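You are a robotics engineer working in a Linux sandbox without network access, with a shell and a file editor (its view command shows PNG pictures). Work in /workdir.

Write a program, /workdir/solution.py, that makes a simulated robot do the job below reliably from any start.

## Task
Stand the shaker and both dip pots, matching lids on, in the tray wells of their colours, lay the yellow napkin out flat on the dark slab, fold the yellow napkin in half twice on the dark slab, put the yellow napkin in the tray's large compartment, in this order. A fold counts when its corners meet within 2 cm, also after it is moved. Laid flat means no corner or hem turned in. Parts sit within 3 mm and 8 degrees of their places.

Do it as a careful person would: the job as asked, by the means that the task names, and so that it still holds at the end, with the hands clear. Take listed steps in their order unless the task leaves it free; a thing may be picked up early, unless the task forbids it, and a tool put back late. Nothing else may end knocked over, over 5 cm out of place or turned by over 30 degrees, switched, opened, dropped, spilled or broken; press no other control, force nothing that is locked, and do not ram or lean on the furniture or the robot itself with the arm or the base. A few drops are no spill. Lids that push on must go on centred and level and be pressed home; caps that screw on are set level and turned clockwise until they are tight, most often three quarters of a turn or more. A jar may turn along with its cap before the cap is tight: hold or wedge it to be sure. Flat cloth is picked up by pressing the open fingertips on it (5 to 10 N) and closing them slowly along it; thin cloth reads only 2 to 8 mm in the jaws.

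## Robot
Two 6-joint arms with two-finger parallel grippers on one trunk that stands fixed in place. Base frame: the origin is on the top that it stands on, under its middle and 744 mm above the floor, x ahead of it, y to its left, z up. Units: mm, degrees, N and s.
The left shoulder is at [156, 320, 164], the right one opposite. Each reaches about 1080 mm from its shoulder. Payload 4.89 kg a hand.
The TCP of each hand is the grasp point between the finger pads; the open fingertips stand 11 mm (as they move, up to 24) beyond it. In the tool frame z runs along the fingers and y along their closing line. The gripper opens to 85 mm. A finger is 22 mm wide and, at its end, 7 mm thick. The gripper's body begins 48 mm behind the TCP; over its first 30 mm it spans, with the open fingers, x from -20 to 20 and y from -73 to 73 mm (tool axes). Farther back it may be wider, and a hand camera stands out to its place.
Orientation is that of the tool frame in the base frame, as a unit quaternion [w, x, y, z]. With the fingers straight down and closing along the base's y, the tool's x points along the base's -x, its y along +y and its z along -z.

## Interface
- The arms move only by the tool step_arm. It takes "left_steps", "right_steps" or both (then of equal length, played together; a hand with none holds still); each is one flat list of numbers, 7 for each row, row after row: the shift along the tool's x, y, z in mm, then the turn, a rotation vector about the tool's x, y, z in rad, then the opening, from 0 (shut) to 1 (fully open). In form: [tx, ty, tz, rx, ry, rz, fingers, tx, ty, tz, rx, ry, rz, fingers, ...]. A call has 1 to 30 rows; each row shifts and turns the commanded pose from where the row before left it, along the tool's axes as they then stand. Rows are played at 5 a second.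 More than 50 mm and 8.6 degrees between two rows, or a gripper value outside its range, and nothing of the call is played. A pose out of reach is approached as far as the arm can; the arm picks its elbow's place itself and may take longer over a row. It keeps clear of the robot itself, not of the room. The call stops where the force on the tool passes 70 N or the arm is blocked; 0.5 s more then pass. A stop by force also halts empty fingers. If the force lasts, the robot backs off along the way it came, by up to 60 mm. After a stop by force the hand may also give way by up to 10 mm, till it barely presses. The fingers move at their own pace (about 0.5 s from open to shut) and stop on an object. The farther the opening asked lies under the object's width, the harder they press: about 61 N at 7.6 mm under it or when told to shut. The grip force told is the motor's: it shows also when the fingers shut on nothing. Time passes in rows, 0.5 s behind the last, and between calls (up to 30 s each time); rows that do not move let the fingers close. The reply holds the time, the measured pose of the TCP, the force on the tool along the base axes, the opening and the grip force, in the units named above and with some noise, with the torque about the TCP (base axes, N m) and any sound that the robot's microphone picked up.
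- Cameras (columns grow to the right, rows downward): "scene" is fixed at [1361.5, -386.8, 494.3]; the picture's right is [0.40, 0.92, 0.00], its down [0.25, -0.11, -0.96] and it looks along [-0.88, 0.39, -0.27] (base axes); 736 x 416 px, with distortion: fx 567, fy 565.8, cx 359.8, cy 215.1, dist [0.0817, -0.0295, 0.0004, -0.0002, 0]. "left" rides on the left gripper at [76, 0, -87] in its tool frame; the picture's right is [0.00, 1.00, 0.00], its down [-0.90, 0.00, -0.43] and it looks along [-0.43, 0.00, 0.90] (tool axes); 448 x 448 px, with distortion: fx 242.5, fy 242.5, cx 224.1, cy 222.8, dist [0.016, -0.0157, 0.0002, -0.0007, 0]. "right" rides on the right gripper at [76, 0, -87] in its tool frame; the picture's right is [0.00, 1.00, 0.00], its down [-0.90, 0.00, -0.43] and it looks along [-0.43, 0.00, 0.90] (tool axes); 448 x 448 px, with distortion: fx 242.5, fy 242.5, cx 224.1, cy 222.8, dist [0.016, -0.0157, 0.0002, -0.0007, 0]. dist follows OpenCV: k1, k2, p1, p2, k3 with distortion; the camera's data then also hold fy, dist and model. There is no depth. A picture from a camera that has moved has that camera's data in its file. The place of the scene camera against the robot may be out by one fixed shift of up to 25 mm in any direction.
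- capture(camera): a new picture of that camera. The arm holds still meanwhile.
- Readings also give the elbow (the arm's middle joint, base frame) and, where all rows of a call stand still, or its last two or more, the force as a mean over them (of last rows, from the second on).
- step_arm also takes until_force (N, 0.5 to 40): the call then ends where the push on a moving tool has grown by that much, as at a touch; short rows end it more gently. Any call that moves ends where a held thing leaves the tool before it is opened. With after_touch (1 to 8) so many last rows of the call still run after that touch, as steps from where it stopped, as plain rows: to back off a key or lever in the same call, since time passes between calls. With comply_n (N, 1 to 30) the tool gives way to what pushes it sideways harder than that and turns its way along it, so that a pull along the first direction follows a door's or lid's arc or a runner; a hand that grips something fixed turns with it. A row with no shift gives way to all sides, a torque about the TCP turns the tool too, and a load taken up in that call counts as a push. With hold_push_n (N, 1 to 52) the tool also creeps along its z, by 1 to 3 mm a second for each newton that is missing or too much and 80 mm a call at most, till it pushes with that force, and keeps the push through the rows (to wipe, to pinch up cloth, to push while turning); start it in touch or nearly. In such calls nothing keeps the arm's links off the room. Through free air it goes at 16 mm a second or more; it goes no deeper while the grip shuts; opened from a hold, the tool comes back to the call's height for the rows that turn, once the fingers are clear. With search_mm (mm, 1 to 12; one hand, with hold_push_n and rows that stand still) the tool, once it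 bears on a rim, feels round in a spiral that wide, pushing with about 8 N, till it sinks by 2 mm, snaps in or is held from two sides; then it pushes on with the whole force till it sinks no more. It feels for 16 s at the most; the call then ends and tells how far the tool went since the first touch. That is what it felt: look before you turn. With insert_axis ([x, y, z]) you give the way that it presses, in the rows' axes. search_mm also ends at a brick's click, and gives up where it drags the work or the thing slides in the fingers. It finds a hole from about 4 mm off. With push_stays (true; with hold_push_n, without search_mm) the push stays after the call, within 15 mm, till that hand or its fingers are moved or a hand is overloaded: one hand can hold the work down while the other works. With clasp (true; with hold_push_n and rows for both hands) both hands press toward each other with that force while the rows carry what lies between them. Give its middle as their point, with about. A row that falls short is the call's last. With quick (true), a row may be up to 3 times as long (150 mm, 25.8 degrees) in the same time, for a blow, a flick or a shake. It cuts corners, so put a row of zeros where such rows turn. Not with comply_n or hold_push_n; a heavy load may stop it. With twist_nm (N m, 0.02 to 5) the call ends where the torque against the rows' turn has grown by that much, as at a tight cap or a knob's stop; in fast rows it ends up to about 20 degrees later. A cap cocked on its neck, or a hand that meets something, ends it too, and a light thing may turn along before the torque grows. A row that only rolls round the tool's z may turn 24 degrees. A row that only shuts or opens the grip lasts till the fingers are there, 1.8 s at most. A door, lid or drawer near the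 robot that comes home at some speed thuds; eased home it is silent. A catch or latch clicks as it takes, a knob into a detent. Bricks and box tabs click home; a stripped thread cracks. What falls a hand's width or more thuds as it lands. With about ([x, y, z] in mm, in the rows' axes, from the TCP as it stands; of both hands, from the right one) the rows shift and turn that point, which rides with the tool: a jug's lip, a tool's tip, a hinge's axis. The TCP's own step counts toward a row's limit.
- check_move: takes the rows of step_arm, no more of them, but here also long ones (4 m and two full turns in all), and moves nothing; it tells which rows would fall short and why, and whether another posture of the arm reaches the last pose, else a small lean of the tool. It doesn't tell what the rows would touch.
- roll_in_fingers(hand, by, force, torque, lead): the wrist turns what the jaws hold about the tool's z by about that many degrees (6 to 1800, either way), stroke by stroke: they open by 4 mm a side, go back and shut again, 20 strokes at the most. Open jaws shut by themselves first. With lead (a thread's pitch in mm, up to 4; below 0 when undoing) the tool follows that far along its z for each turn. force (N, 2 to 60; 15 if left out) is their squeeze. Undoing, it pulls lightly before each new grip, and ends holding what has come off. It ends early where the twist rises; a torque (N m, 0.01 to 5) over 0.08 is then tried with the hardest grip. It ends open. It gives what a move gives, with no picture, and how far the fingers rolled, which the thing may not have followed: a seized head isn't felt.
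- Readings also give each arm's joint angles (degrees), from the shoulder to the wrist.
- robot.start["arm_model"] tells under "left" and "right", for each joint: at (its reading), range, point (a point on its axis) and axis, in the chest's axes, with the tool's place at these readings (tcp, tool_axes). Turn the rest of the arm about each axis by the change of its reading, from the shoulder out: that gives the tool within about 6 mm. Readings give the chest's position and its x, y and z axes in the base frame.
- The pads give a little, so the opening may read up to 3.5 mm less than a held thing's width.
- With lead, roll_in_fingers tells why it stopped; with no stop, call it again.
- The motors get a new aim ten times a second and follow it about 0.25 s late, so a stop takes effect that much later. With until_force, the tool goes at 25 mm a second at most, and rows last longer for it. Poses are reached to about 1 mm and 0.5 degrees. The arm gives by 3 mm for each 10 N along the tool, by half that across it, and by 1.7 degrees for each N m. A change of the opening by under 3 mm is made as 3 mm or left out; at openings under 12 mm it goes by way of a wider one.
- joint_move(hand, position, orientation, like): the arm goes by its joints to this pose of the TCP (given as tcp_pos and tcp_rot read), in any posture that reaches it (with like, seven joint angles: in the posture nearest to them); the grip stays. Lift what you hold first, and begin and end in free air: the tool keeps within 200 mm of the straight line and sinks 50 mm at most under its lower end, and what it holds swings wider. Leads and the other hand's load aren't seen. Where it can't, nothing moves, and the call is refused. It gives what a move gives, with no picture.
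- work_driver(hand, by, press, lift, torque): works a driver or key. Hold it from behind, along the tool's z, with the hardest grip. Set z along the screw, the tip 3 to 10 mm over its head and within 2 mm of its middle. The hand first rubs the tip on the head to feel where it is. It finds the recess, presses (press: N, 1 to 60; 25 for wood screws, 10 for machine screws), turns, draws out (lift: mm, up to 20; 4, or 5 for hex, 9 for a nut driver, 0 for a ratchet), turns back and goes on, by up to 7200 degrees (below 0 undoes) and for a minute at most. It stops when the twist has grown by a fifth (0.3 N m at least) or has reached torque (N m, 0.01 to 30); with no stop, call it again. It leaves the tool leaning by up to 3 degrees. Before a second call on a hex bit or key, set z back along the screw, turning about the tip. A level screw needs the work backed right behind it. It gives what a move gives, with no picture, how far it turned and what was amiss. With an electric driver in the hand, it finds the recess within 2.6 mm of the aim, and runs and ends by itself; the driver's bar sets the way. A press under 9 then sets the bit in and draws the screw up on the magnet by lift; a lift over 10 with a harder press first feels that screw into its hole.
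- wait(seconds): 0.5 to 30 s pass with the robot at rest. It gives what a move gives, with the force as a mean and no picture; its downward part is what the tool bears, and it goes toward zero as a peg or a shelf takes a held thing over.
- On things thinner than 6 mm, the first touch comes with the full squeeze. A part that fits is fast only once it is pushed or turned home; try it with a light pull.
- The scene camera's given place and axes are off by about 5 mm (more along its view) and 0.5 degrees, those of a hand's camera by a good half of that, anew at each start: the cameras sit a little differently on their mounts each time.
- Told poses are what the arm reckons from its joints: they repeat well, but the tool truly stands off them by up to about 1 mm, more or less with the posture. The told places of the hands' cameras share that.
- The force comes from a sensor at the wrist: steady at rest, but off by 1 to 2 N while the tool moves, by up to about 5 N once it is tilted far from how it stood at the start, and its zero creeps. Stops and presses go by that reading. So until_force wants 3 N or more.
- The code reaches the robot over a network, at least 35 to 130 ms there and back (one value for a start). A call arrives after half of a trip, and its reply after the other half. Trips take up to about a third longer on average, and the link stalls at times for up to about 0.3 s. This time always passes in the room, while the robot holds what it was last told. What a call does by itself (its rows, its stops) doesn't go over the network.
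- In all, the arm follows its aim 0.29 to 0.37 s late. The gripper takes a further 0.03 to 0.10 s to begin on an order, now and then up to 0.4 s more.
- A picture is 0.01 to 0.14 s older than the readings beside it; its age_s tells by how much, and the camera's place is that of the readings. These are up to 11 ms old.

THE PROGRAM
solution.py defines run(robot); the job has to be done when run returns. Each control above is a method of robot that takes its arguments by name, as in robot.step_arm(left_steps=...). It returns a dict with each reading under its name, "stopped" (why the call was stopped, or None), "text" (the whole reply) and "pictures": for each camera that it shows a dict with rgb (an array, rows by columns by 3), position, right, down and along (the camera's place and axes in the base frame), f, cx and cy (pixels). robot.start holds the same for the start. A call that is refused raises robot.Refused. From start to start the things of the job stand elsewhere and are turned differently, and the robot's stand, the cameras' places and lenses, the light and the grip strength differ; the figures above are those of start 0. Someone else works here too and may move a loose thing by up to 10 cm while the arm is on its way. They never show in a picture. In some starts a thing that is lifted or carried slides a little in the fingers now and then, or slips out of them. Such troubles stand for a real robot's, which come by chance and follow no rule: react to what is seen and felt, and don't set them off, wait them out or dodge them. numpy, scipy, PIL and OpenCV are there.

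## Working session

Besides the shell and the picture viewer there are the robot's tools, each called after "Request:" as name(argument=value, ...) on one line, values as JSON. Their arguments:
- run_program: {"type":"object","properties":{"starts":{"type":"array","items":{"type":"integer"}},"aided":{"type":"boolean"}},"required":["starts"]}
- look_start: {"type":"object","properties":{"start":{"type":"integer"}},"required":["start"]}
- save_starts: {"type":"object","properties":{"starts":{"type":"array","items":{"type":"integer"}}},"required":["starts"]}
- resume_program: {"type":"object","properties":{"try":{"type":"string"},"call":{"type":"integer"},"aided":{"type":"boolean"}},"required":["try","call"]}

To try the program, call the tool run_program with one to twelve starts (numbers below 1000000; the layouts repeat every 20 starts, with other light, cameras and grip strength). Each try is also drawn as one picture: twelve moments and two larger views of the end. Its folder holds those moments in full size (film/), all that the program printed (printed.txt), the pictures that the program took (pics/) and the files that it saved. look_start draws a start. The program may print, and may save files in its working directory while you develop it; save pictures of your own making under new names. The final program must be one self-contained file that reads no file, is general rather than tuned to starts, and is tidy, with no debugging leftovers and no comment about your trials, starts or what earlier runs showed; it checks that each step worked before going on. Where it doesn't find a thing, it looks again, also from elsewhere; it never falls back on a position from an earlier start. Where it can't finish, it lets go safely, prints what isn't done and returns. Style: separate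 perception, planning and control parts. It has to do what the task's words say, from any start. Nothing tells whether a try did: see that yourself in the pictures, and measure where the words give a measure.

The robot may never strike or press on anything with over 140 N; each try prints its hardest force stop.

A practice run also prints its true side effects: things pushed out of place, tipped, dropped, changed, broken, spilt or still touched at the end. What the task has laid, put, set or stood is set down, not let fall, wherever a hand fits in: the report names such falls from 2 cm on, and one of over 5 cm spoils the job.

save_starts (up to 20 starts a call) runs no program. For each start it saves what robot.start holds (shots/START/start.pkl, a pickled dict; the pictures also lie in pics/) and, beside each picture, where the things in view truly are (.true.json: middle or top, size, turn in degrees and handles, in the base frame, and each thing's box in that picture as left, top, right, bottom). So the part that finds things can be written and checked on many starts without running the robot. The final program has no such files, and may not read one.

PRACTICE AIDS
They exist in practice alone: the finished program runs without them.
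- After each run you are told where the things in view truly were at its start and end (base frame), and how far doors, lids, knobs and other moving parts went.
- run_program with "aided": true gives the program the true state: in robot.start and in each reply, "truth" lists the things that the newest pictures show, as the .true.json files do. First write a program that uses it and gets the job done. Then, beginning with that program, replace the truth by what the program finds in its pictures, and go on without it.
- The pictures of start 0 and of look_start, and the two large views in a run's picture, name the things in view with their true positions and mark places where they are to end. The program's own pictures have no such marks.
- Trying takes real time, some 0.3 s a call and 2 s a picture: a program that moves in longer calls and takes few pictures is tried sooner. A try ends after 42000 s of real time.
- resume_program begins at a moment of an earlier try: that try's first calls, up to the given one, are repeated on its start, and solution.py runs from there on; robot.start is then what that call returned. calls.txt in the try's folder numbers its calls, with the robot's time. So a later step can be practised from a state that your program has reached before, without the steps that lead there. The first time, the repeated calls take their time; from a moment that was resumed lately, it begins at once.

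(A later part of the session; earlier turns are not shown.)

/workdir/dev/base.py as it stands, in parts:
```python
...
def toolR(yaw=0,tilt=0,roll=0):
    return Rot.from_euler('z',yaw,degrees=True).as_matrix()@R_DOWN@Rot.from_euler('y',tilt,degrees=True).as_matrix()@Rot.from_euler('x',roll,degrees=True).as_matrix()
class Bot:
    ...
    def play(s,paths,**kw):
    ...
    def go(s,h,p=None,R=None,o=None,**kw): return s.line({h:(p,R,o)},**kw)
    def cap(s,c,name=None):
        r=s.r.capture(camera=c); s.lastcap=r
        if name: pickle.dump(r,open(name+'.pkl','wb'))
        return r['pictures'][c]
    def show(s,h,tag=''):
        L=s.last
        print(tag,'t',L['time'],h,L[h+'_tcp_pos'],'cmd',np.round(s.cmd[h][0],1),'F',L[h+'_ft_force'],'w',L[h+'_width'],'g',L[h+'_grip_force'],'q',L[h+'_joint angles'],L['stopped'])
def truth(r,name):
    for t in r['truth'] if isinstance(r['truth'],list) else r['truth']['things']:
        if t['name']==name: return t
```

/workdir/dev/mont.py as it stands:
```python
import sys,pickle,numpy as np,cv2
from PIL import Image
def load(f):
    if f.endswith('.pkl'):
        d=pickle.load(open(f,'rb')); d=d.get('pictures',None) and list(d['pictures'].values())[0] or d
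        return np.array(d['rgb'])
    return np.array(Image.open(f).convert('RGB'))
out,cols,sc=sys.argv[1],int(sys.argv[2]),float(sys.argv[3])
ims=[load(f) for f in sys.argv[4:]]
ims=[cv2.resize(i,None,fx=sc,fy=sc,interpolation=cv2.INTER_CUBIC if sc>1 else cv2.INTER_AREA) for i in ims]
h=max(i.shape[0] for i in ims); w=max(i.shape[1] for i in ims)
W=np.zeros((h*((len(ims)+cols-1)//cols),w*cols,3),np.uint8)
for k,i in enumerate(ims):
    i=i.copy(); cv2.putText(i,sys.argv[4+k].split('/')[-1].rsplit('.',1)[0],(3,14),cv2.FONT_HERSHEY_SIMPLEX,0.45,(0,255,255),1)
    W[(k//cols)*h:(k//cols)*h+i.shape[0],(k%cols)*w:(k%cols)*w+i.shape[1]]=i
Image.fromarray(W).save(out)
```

View /workdir/dev/a.png

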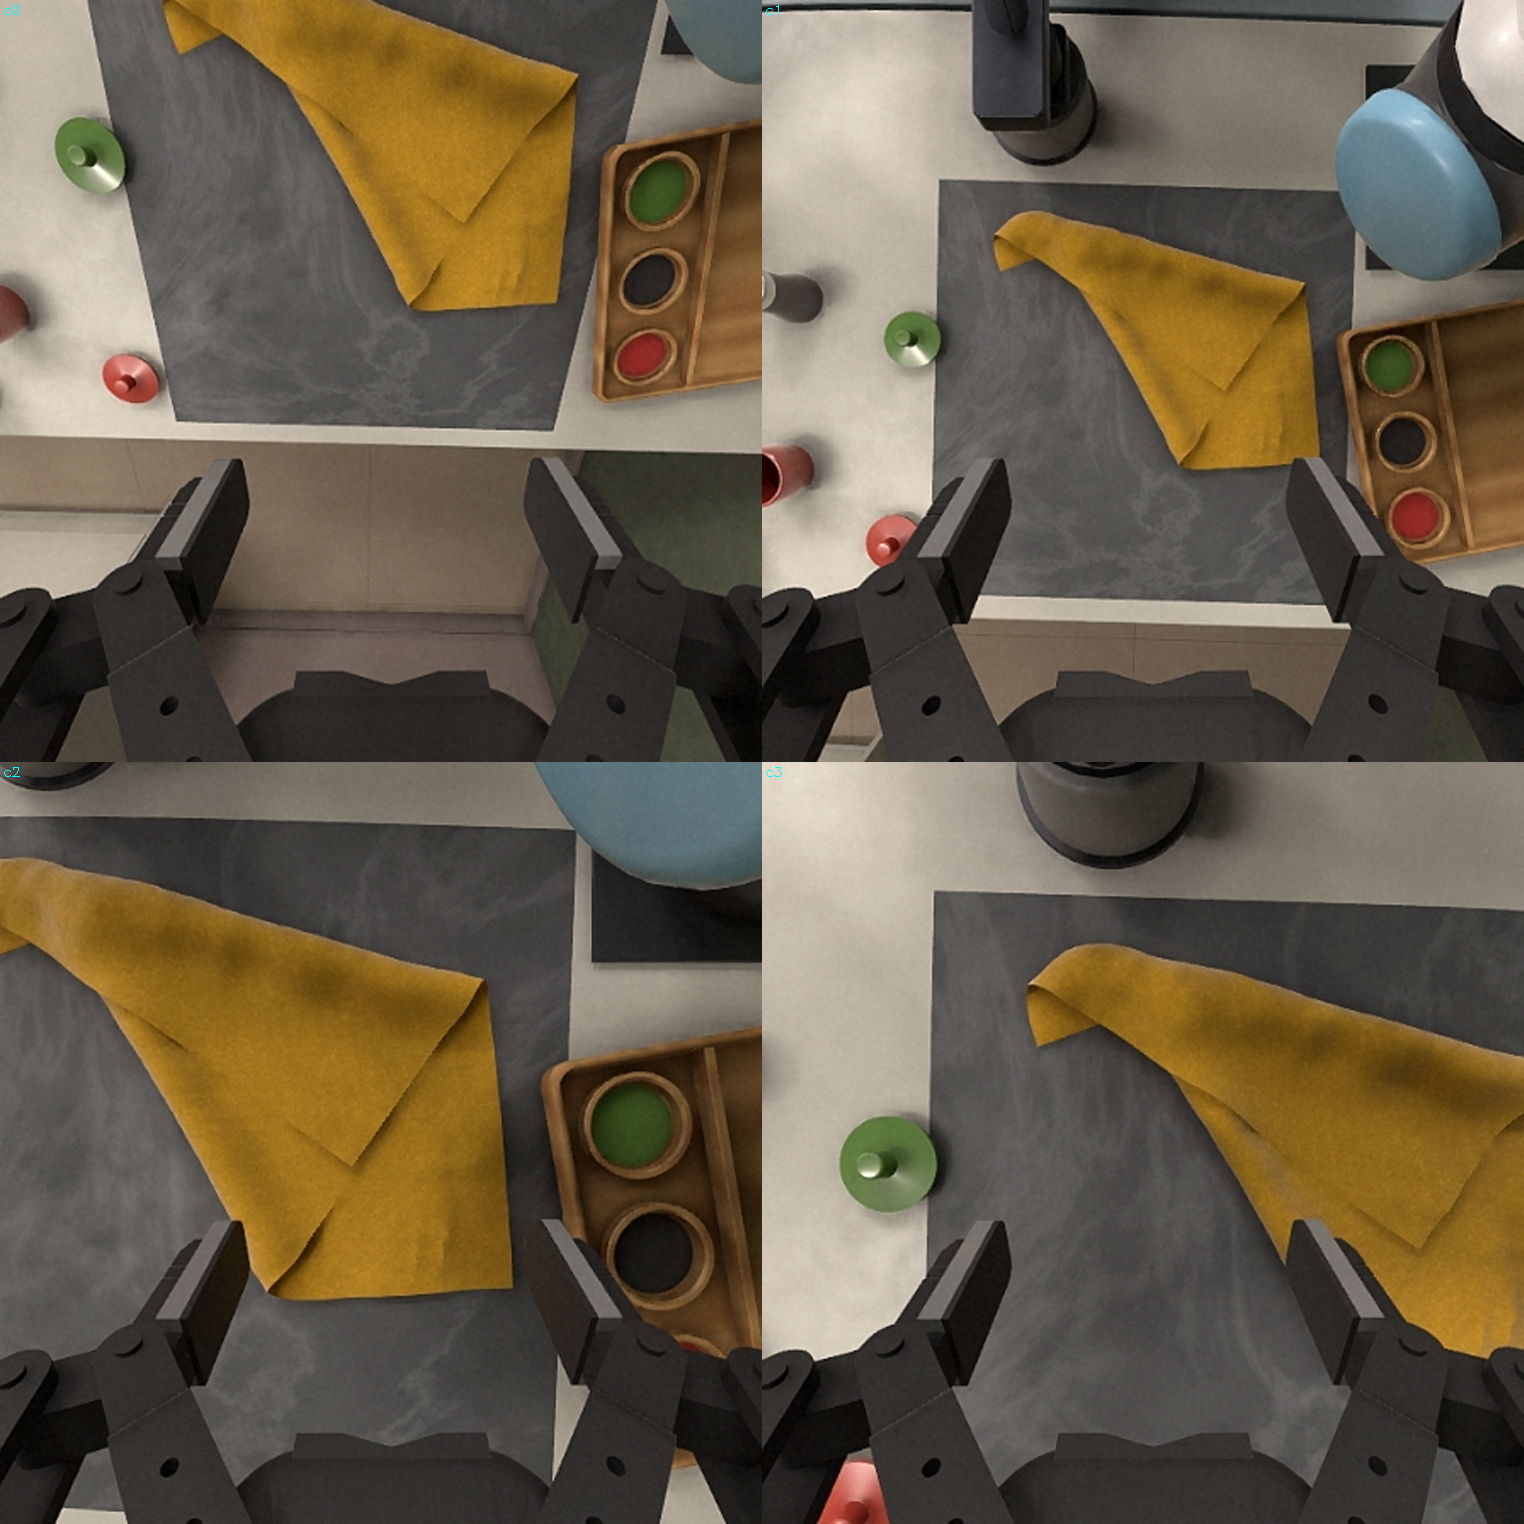

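View /workdir/dev/b.png

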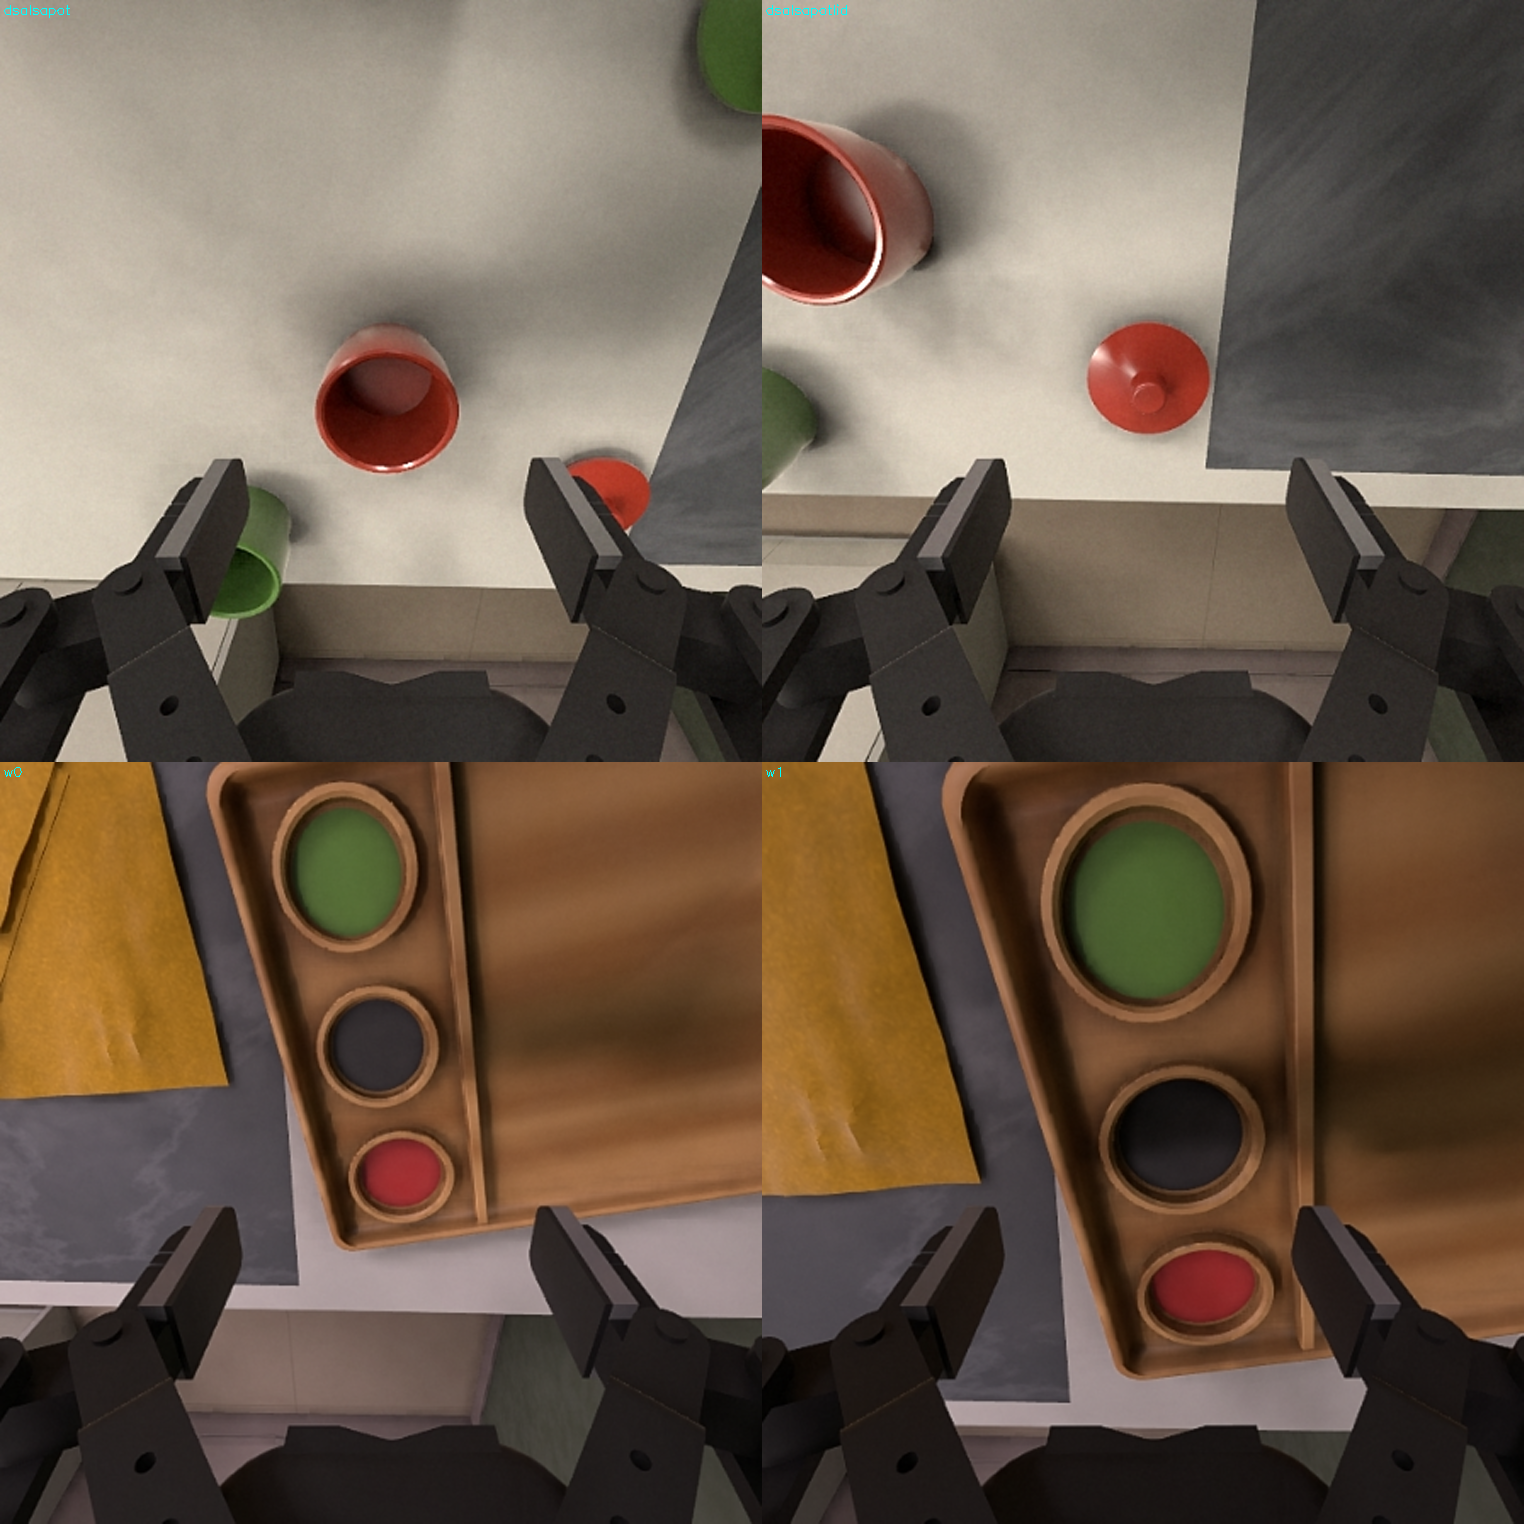

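```bash
cd /workdir; cat >> dev/base.py <<'E'
def nap(b):
    t=truth(b.last,'yellow napkin'); print('   napkin',t['own_corners'],'top',t['top_z'],'open',t['lies_open']); return np.array(t['own_corners'])
def touch(b,h,depth=30,f=4,step=3):
    p,R=b.cmd[h]
    return b.go(h,p+[0,0,-depth],step=step,until_force=f)
def pinch(b,h,o0,n=8,f=7):
    p,R=b.cmd[h]
    return b.play({h:[(p,R,o0)]*3+[(p,R,o) for o in np.linspace(o0,0,n+1)[1:]]+[(p,R,0)]*2},hold_push_n=f)
E
cat > dev/e2.py <<'E'
def run(robot):
    b=Bot(robot); t0=time.time()
    for o in (1,0.8,0.65,0.5,0.35,0.15,0):
        b.go('right',[420,20,35],toolR(0),o); b.go('right'); b.go('right')
        r=touch(b,'right'); b.show('right',o)
        b.last=robot.wait(seconds=0.5); b.show('right',o)
    print(r['text'])
    b.go('right',[420,-100,200],toolR(0),1)
    C=nap(b)
    d=np.array([-1,-1,0])/2**.5
    p=C[1]+d*25
    b.go('left',[p[0],p[1],100],toolR(-45),0.45); b.go('left',[p[0],p[1],35]); b.cap('left','p0')
    touch(b,'left'); b.show('left'); b.cap('left','p1')
    r=pinch(b,'left',0.45); b.show('left'); print(r['text']); b.cap('left','p2'); nap(b)
    b.go('left',[p[0],p[1],80],step=20); b.show('left'); b.cap('left','p3'); nap(b); b.cap('scene','s0')
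    b.go('left',[300,150,250],step=30); b.show('left'); nap(b);b.cap('scene','s1')
    b.go('left',[300,150,470],step=30); b.show('left'); nap(b);b.cap('scene','s2')
    b.last=robot.wait(seconds=2); nap(b);b.cap('scene','s3'); b.cap('left','p4')
    print(time.time()-t0)
E
cat dev/base.py dev/e2.py > solution.py
```

```text
(no output)
```

Request:
run_program(starts=[1], aided=true)

```text
start 1: the program ran to its end; ended at 64 s after 53 calls; force stops 0; side effects: tt napkin is still touched; picture: runs/003_start1/film.png
truly, at the start (base frame, mm): bamboo tasting tray middle [312.0, 471.0, 7.0], turned -170.0 degrees; salsa pot middle [359.0, -258.0, 18.0], turned -30.0 degrees; salsa pot lid middle [431.0, -149.0, 10.0], turned -138.0 degrees; guacamole pot middle [449.0, -337.0, 18.0], turned 132.0 degrees; guacamole pot lid middle [229.0, -128.0, 10.0], turned 9.0 degrees; pepper shaker middle [187.0, -247.0, 27.0], turned 53.0 degrees; yellow napkin middle [213.0, 129.0, 2.0], its own corners [[220.0, 231.0, -2.0], [353.0, 276.0, -3.0], [281.0, 181.0, 0.0], [160.0, -44.0, -3.0]], 43% lying open; dark slab top [284.0, 98.0, -3.0], turned -92.0 degrees; tray's large compartment top [304.0, 514.0, 3.0], turned -170.0 degrees
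truly, at the end (base frame, mm): bamboo tasting tray middle [312.0, 471.0, 7.0], turned -170.0 degrees; salsa pot middle [359.0, -258.0, 18.0], turned -30.0 degrees; salsa pot lid middle [431.0, -149.0, 10.0], turned -138.0 degrees; guacamole pot middle [449.0, -337.0, 18.0], turned 132.0 degrees; guacamole pot lid middle [229.0, -128.0, 10.0], turned 9.0 degrees; pepper shaker middle [187.0, -247.0, 27.0], turned 53.0 degrees; yellow napkin middle [292.0, 151.0, 236.0], its own corners [[262.0, 126.0, 170.0], [300.0, 153.0, 437.0], [273.0, 126.0, 179.0], [329.0, 184.0, 22.0]], 15% lying open; dark slab top [284.0, 98.0, -3.0], turned -92.0 degrees; tray's large compartment top [304.0, 514.0, 3.0], turned -170.0 degrees
]] top 23.0 open 0.43
STOP stopped in row 7 (left hand): the force on the tool changed by as much as was asked; the commanded pose now lies on the row's line, as far along as the tool got
 t 50.8 left [335.3, 258.0, 20.6] cmd [335.3 258.   20.6] F [0.0, -0.3, 2.9] w 38.0 g 0.6 q [5.7, -3.7, 0.0, 149.8, 145.8, 90.0, -39.4] stopped in row 7 (left hand): the force on the tool changed by as much as was asked; the commanded pose now lies on the row's line, as far along as the tool got
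 t 55.7 left [335.5, 257.8, 22.1] cmd [335.5 257.8  22.1] F [0.8, 0.1, -2.1] w 1.7 g 79.7 q [5.6, -4.1, 0.0, 149.8, 145.5, 89.9, -39.6] None
time: 55.7
left_tcp_pos: [335.5, 257.8, 22.1]
left_tcp_rot: [-0.002, 0.384, 0.923, -0.001]
left_ft_force: [0.8, 0.1, -2.1]
left_mean force: [-1.09, 0.34, 7.36]
left_wrist_torque: [-0.03, 0.09, -0.01]
left_width: 1.7
left_grip_force: 79.7
left_joint angles: [5.6, -4.1, 0.0, 149.8, 145.5, 89.9, -39.6]
left_elbow: [29.0, 416.0, 588.2]
right_tcp_pos: [419.6, -99.9, 199.8]
right_tcp_rot: [0.001, 0.0, 1.0, 0.002]
right_ft_force: [-0.2, -0.1, 0.3]
right_mean force: [-0.17, -0.17, -0.12]
right_wrist_torque: [0.01, -0.02, 0.0]
right_width: 84.8
right_grip_force: 0.1
right_joint angles: [25.4, -0.2, 0.0, 112.3, 112.3, 89.8, 25.4]
right_elbow: [55.1, -414.0, 588.9]
left joints allow a turn about the tool's z of: [130.0, -210.0]
chest position: [0.0, 0.1, 163.8]
chest axes: [[1.0, 0.0, 0.0002], [0.0, 1.0, -0.0001], [-0.0002, 0.0001, 1.0]]
   napkin [[225.0, 236.0, -2.0], [341.0, 263.0, -3.0], [287.0, 188.0, 0.0], [165.0, -38.0, -3.0]] top 23.0 open 0.42
 t 57.0 left [334.2, 258.6, 78.4] cmd [335.3 258.3  80. ] F [0.5, 0.0, -1.0] w 1.7 g 79.9 q [5.5, -14.9, 0.0, 145.3, 130.1, 89.9, -39.7] None
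   napkin [[234.0, 247.0, 1.0], [337.0, 261.0, 47.0], [295.0, 199.0, 4.0], [175.0, -28.0, -3.0]] top 65.0 open 0.4
 t 59.2 left [298.4, 149.9, 248.4] cmd [300. 150. 250.] F [0.0, 0.3, -0.6] w 1.7 g 79.8 q [26.6, -20.7, 0.0, 121.1, 100.2, 89.9, -18.6] None
   napkin [[231.0, 186.0, 125.0], [302.0, 152.0, 217.0], [242.0, 103.0, 26.0], [186.0, 6.0, -3.0]] top 235.0 open 0.19
 t 61.5 left [297.7, 150.4, 468.6] cmd [300. 150. 470.] F [0.0, 0.1, -1.3] w 1.7 g 80.6 q [26.6, -17.9, 0.0, 86.6, 68.4, 89.8, -18.6] None
   napkin [[269.0, 137.0, 169.0], [300.0, 153.0, 437.0], [266.0, 132.0, 178.0], [320.0, 184.0, 22.0]] top 455.0 open 0.16
   napkin [[262.0, 125.0, 170.0], [300.0, 153.0, 437.0], [273.0, 126.0, 179.0], [328.0, 184.0, 22.0]] top 456.0 open 0.15
80.40928649902344
```

```bash
cd /workdir; R=runs/003_start1; grep -E '^[01]' $R/printed.txt | cut -c1-120; python3 dev/mont.py dev/a.png 3 1 $R/p?.pkl;  python3 dev/mont.py dev/b.png 2 1 $R/s?.pkl
```

```text
1 t 6.4 right [420.1, 20.2, 7.3] cmd [420.1  20.2   7.3] F [-0.8, -0.5, 1.3] w 85.3 g 0.4 q [37.1, 27.0, 0.0, 111.4, 138
1 t 7.4 right [420.1, 20.2, 7.3] cmd [420.1  20.2   7.3] F [-0.1, -0.4, 1.1] w 85.3 g 0.2 q [37.1, 27.0, 0.0, 111.4, 138
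0.8 t 12.4 right [420.2, 20.2, 13.1] cmd [420.2  20.2  13.1] F [-0.5, -0.7, 1.1] w 68.5 g 0.1 q [37.1, 26.4, 0.0, 111.2,
0.8 t 13.5 right [420.2, 20.1, 13.1] cmd [420.2  20.2  13.1] F [-0.3, -0.7, 0.2] w 68.5 g 0.7 q [37.1, 26.4, 0.0, 111.2,
0.65 t 18.3 right [419.9, 19.6, 16.5] cmd [419.9  19.6  16.5] F [-0.3, 0.1, 1.1] w 55.6 g 0.3 q [37.0, 26.0, 0.0, 111.2,
0.65 t 19.4 right [420.0, 19.6, 16.5] cmd [419.9  19.6  16.5] F [-0.3, -0.2, 0.7] w 55.2 g 0.1 q [37.1, 26.0, 0.0, 111.2
0.5 t 24.6 right [420.1, 19.9, 18.8] cmd [420.1  19.9  18.8] F [-0.6, 0.1, 0.8] w 43.3 g 0.1 q [37.2, 25.7, 0.0, 111.4, 
0.5 t 25.7 right [420.0, 19.9, 18.8] cmd [420.1  19.9  18.8] F [-0.2, -0.2, 0.9] w 43.3 g 0.1 q [37.2, 25.7, 0.0, 111.5,
0.35 t 30.9 right [419.9, 20.0, 20.1] cmd [419.9  20.   20.1] F [-0.3, -0.3, 0.9] w 30.0 g 0.0 q [37.1, 25.6, 0.0, 111.0
0.35 t 31.9 right [419.9, 20.0, 20.1] cmd [419.9  20.   20.1] F [-0.6, -0.3, 0.3] w 30.0 g 0.1 q [37.1, 25.6, 0.0, 111.0
0.15 t 36.4 right [419.9, 19.8, 20.7] cmd [419.9  19.8  20.7] F [-0.2, -0.4, 1.3] w 12.4 g 0.1 q [37.1, 25.5, 0.0, 111.1
0.15 t 37.5 right [419.9, 19.8, 20.7] cmd [419.9  19.8  20.7] F [-0.4, -0.1, 0.9] w 12.4 g 0.1 q [37.1, 25.5, 0.0, 111.1
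0 t 42.6 right [420.3, 20.2, 20.4] cmd [420.3  20.2  20.4] F [-0.1, 0.0, 1.0] w 0.0 g 64.1 q [37.1, 25.6, 0.0, 110.9, 13
0 t 43.7 right [420.3, 20.2, 20.4] cmd [420.3  20.2  20.4] F [-0.1, 0.0, 0.9] w 0.0 g 63.8 q [37.1, 25.6, 0.0, 110.9, 13
```

View /workdir/dev/a.png

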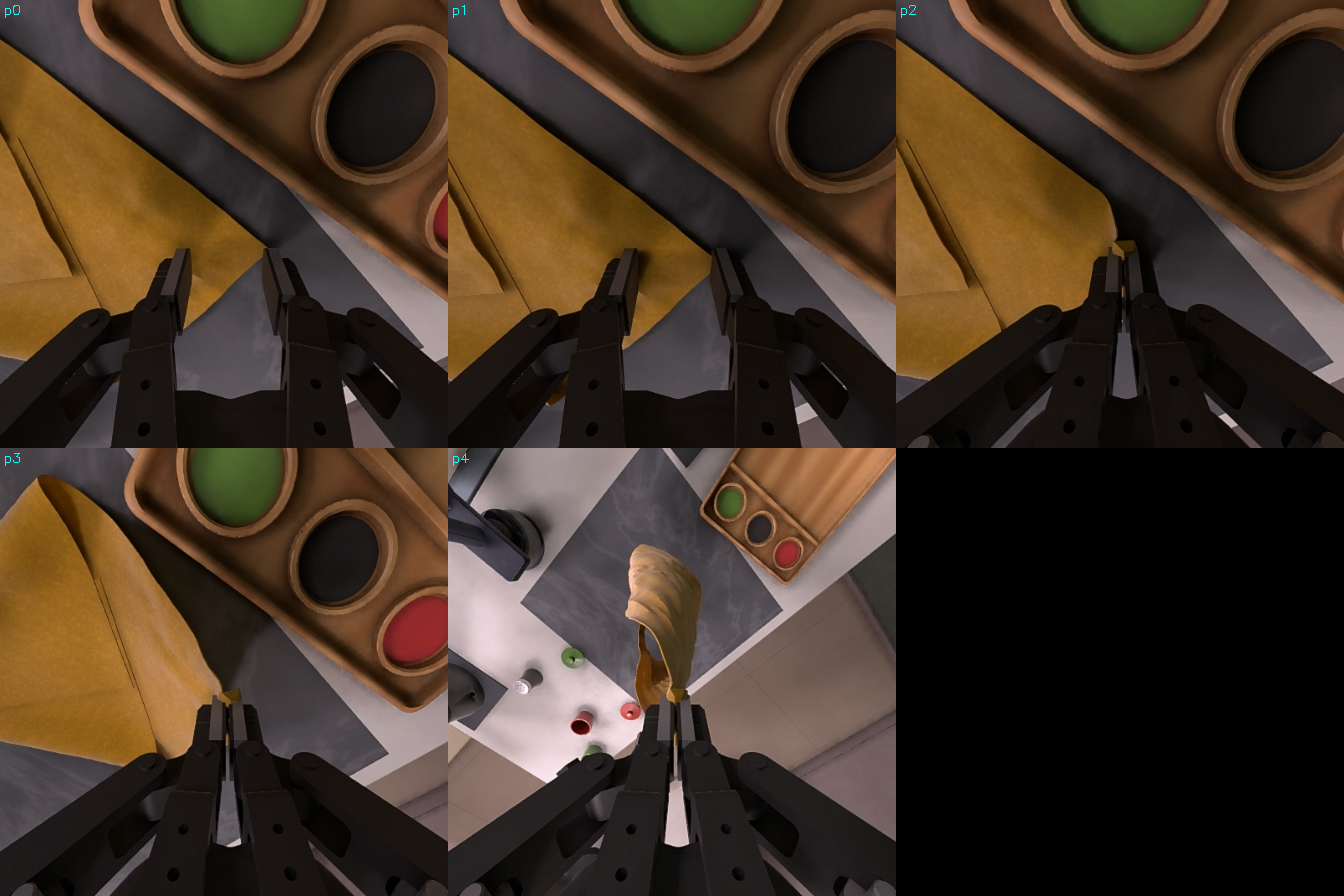

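View /workdir/dev/b.png

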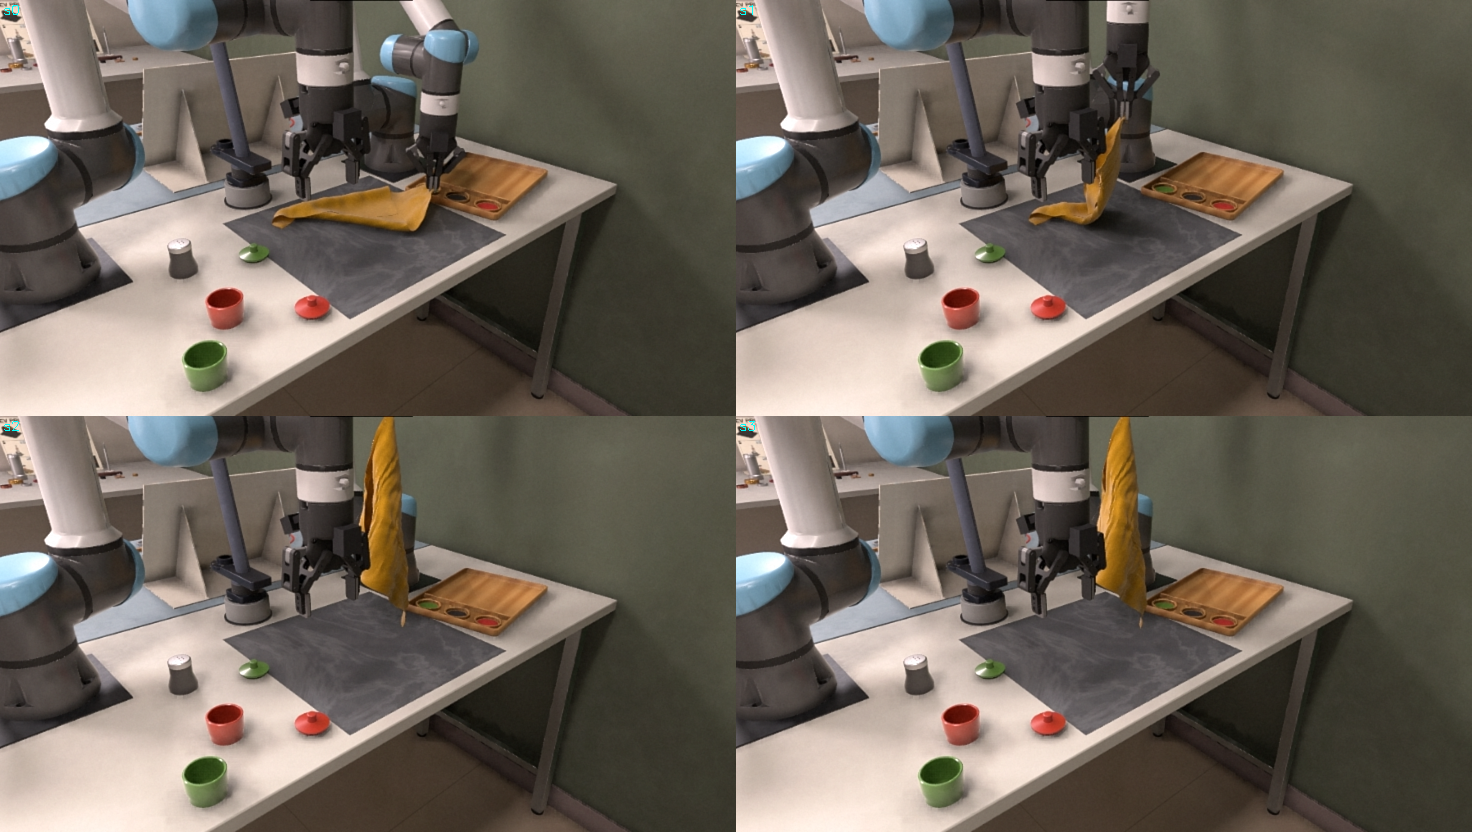

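```bash
cd /workdir; cat >> dev/base.py <<'E'
def unit(v): v=np.array(v,float); return v/np.linalg.norm(v)
def yaw_for(d,near=0):
    y=np.degrees(np.arctan2(d[1],d[0]))-90
    return (y-near+90)%180-90+near
E
cat > dev/e3.py <<'E'
def run(robot):
    import os; print(os.getcwd(), os.listdir('.'), os.path.exists('/workdir/dev'))
    b=Bot(robot); t0=time.time()
    b.go('right',[420,-100,200],toolR(0),1)
    C=nap(b)
    u=unit(np.array([179,260,0])-C[2]*[1,1,0]); v=unit((C[3]-C[2])*[1,1,0]); v=unit(v-u*(u@v)); d=unit(u+v)
    p=C[2]+d*28
    o=0.3
    b.go('left',[p[0],p[1],100],toolR(yaw_for(d)),o); b.go('left',[p[0],p[1],35]); b.cap('left','p0')
    touch(b,'left',f=3); b.show('left'); b.cap('left','p1')
    r=pinch(b,'left',o,f=5); b.show('left'); b.cap('left','p2'); nap(b)
    b.go('left',[p[0],p[1],70],step=20); b.show('left'); b.cap('left','p3'); nap(b); b.cap('scene','s0')
    b.go('left',[p[0]-50,p[1]-20,110],step=20); b.show('left'); b.cap('left','p4'); nap(b); b.cap('scene','s1')
    print(time.time()-t0)
E
cat dev/base.py dev/e3.py > solution.py
```

```text
(no output)
```

Request:
run_program(starts=[1], aided=true)

```text
start 1: the program ran to its end; ended at 42 s after 14 calls; force stops 0; side effects: none; picture: runs/004_start1/film.png
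truly, at the start (base frame, mm): bamboo tasting tray middle [312.0, 471.0, 7.0], turned -170.0 degrees; salsa pot middle [359.0, -258.0, 18.0], turned -30.0 degrees; salsa pot lid middle [431.0, -149.0, 10.0], turned -138.0 degrees; guacamole pot middle [449.0, -337.0, 18.0], turned 132.0 degrees; guacamole pot lid middle [229.0, -128.0, 10.0], turned 9.0 degrees; pepper shaker middle [187.0, -247.0, 27.0], turned 53.0 degrees; yellow napkin middle [213.0, 129.0, 2.0], its own corners [[220.0, 231.0, -2.0], [353.0, 276.0, -3.0], [281.0, 181.0, 0.0], [160.0, -44.0, -3.0]], 43% lying open; dark slab top [284.0, 98.0, -3.0], turned -92.0 degrees; tray's large compartment top [304.0, 514.0, 3.0], turned -170.0 degrees
truly, at the end (base frame, mm): bamboo tasting tray middle [312.0, 471.0, 7.0], turned -170.0 degrees; salsa pot middle [359.0, -258.0, 18.0], turned -30.0 degrees; salsa pot lid middle [431.0, -149.0, 10.0], turned -138.0 degrees; guacamole pot middle [449.0, -337.0, 18.0], turned 132.0 degrees; guacamole pot lid middle [229.0, -128.0, 10.0], turned 9.0 degrees; pepper shaker middle [187.0, -247.0, 27.0], turned 53.0 degrees; yellow napkin middle [214.0, 130.0, 2.0], its own corners [[222.0, 232.0, -2.0], [353.0, 276.0, -3.0], [269.0, 181.0, -1.0], [161.0, -43.0, -3.0]], 43% lying open; dark slab top [284.0, 98.0, -3.0], turned -92.0 degrees; tray's large compartment top [304.0, 514.0, 3.0], turned -170.0 degrees
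/workdir/runs/004_start1 ['.link', 'solution.py', 'printed.txt', 'pics'] True
   napkin [[220.0, 231.0, -2.0], [353.0, 276.0, -3.0], [281.0, 181.0, 0.0], [160.0, -44.0, -3.0]] top 23.0 open 0.43
STOP stopped in row 7 (left hand): the force on the tool changed by as much as was asked; the commanded pose now lies on the row's line, as far along as the tool got
 t 7.3 left [253.5, 177.2, 23.0] cmd [253.5 177.2  23. ] F [0.1, -0.2, 0.8] w 25.2 g 0.2 q [25.9, -5.9, 0.0, 151.0, 144.9, 90.0, -56.5] stopped in row 7 (left hand): the force on the tool changed by as much as was asked; the commanded pose now lies on the row's line, as far along as the tool got
 t 39.0 left [253.4, 177.3, 22.6] cmd [253.4 177.3  22.6] F [-0.3, 0.0, 4.7] w 0.0 g 64.0 q [25.7, -5.9, 0.0, 151.1, 145.1, 89.8, -57.2] None
   napkin [[222.0, 232.0, -2.0], [353.0, 276.0, -3.0], [268.0, 179.0, -1.0], [161.0, -43.0, -3.0]] top 22.0 open 0.43
 t 40.4 left [252.7, 177.8, 68.8] cmd [253.2 177.5  70. ] F [-0.3, 0.1, -0.5] w 0.0 g 63.8 q [25.7, -15.2, 0.0, 147.4, 132.2, 89.8, -57.2] None
   napkin [[222.0, 232.0, -2.0], [353.0, 276.0, -3.0], [269.0, 181.0, -1.0], [161.0, -43.0, -3.0]] top 22.0 open 0.43
 t 41.9 left [202.2, 157.2, 108.3] cmd [203.2 157.5 110. ] F [0.2, -0.1, -0.3] w 0.0 g 63.5 q [34.8, -23.3, 0.0, 144.7, 121.4, 89.9, -48.0] None
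   napkin [[222.0, 232.0, -2.0], [353.0, 276.0, -3.0], [269.0, 181.0, -1.0], [161.0, -43.0, -3.0]] top 22.0 open 0.43
114.0941321849823
```

```bash
cd /workdir; R=runs/004_start1; head -3 $R/printed.txt | cut -c1-200; python3 dev/mont.py dev/a.png 3 1 $R/p?.pkl;  python3 dev/mont.py dev/b.png 2 1 $R/s?.pkl
```

```text
/workdir/runs/004_start1 ['.link', 'solution.py', 'printed.txt', 'pics'] True
   napkin [[220.0, 231.0, -2.0], [353.0, 276.0, -3.0], [281.0, 181.0, 0.0], [160.0, -44.0, -3.0]] top 23.0 open 0.43
STOP stopped in row 7 (left hand): the force on the tool changed by as much as was asked; the commanded pose now lies on the row's line, as far along as the tool got
```

View /workdir/dev/a.png

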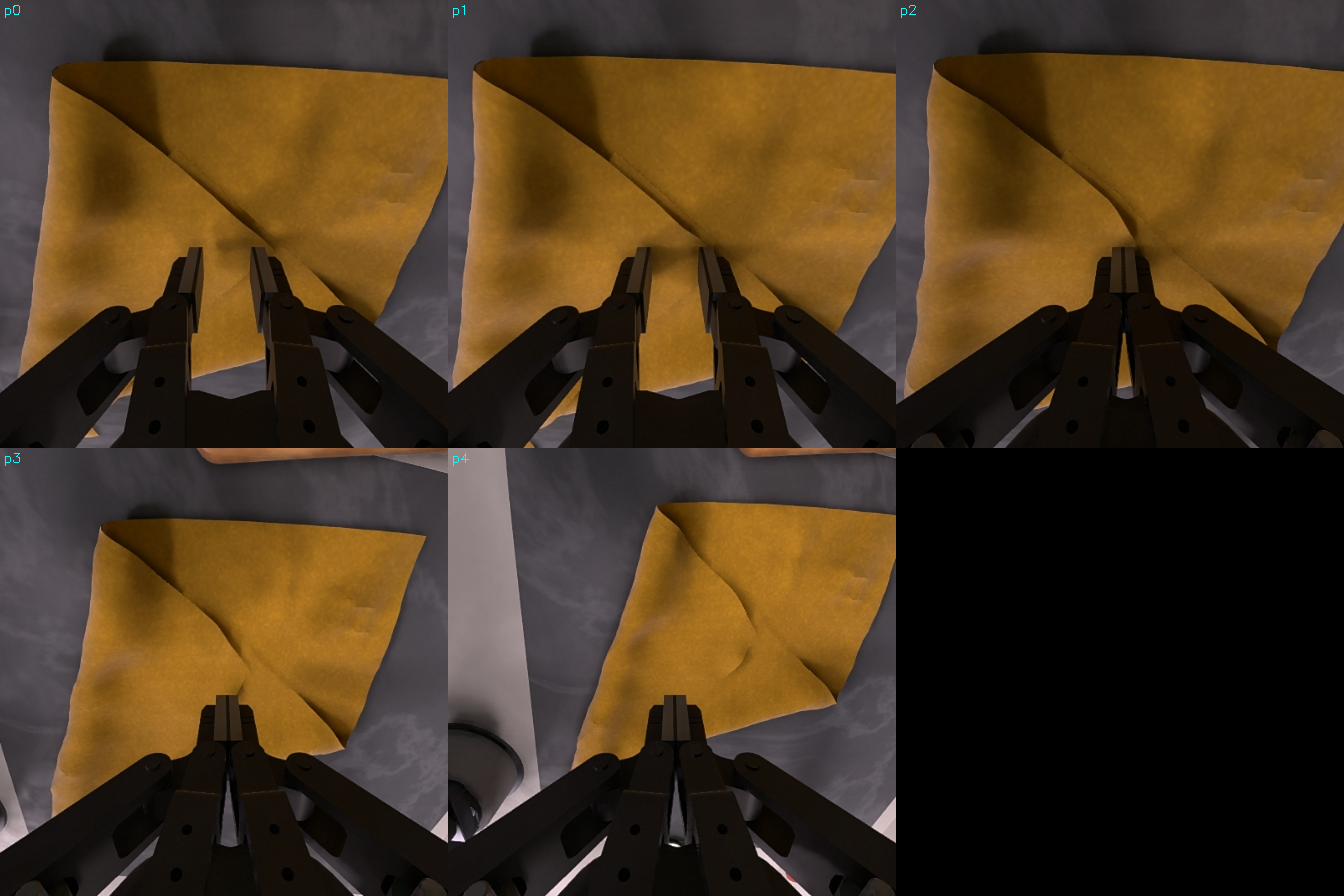

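```bash
cd /workdir; cat >> dev/base.py <<'E'
def startno():
    import os; return int(os.getcwd().split('start')[-1].split('_')[0])
def pinch2(b,h,seq,f=7):
    p,R=b.cmd[h]
    return b.play({h:[(p,R,o) for o in seq]},hold_push_n=f)
E
cat > dev/e3.py <<'E'
def run(robot):
    b=Bot(robot); t0=time.time(); k=startno()//20
    o,f,dist,ang,seq=[(0.45,7,38,0,[.45,.45,.38,.3,.22,.15,0,0]),(0.45,7,35,90,[.45,.45,.38,.3,.22,.15,0,0]),(0.45,4,38,0,[.45,.45,.38,.3,.22,.15,0,0]),(0.3,7,28,0,[.3,.3,.22,.15,0,0])][k]
    b.go('right',[420,-100,200],toolR(0),1)
    C=nap(b)
    u=unit(np.array([179,260,0])-C[2]*[1,1,0]); v=unit((C[3]-C[2])*[1,1,0]); v=unit(v-u*(u@v)); d=unit(u+v)
    p=C[2]+d*dist
    b.go('left',[p[0],p[1],100],toolR(yaw_for(d)-ang),o); b.go('left',[p[0],p[1],35]); b.cap('left','p0')
    touch(b,'left',f=3); b.show('left')
    r=pinch2(b,'left',seq,f=f); b.show('left'); b.cap('left','p2'); nap(b)
    b.go('left',[p[0],p[1],70],step=20); b.show('left'); b.cap('left','p3'); nap(b)
    b.go('left',[p[0]-50,p[1]-20,110],step=20); b.show('left'); b.cap('left','p4'); nap(b); b.cap('scene','s1')
    print(time.time()-t0)
E
cat dev/base.py dev/e3.py > solution.py
```

```text
(no output)
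```

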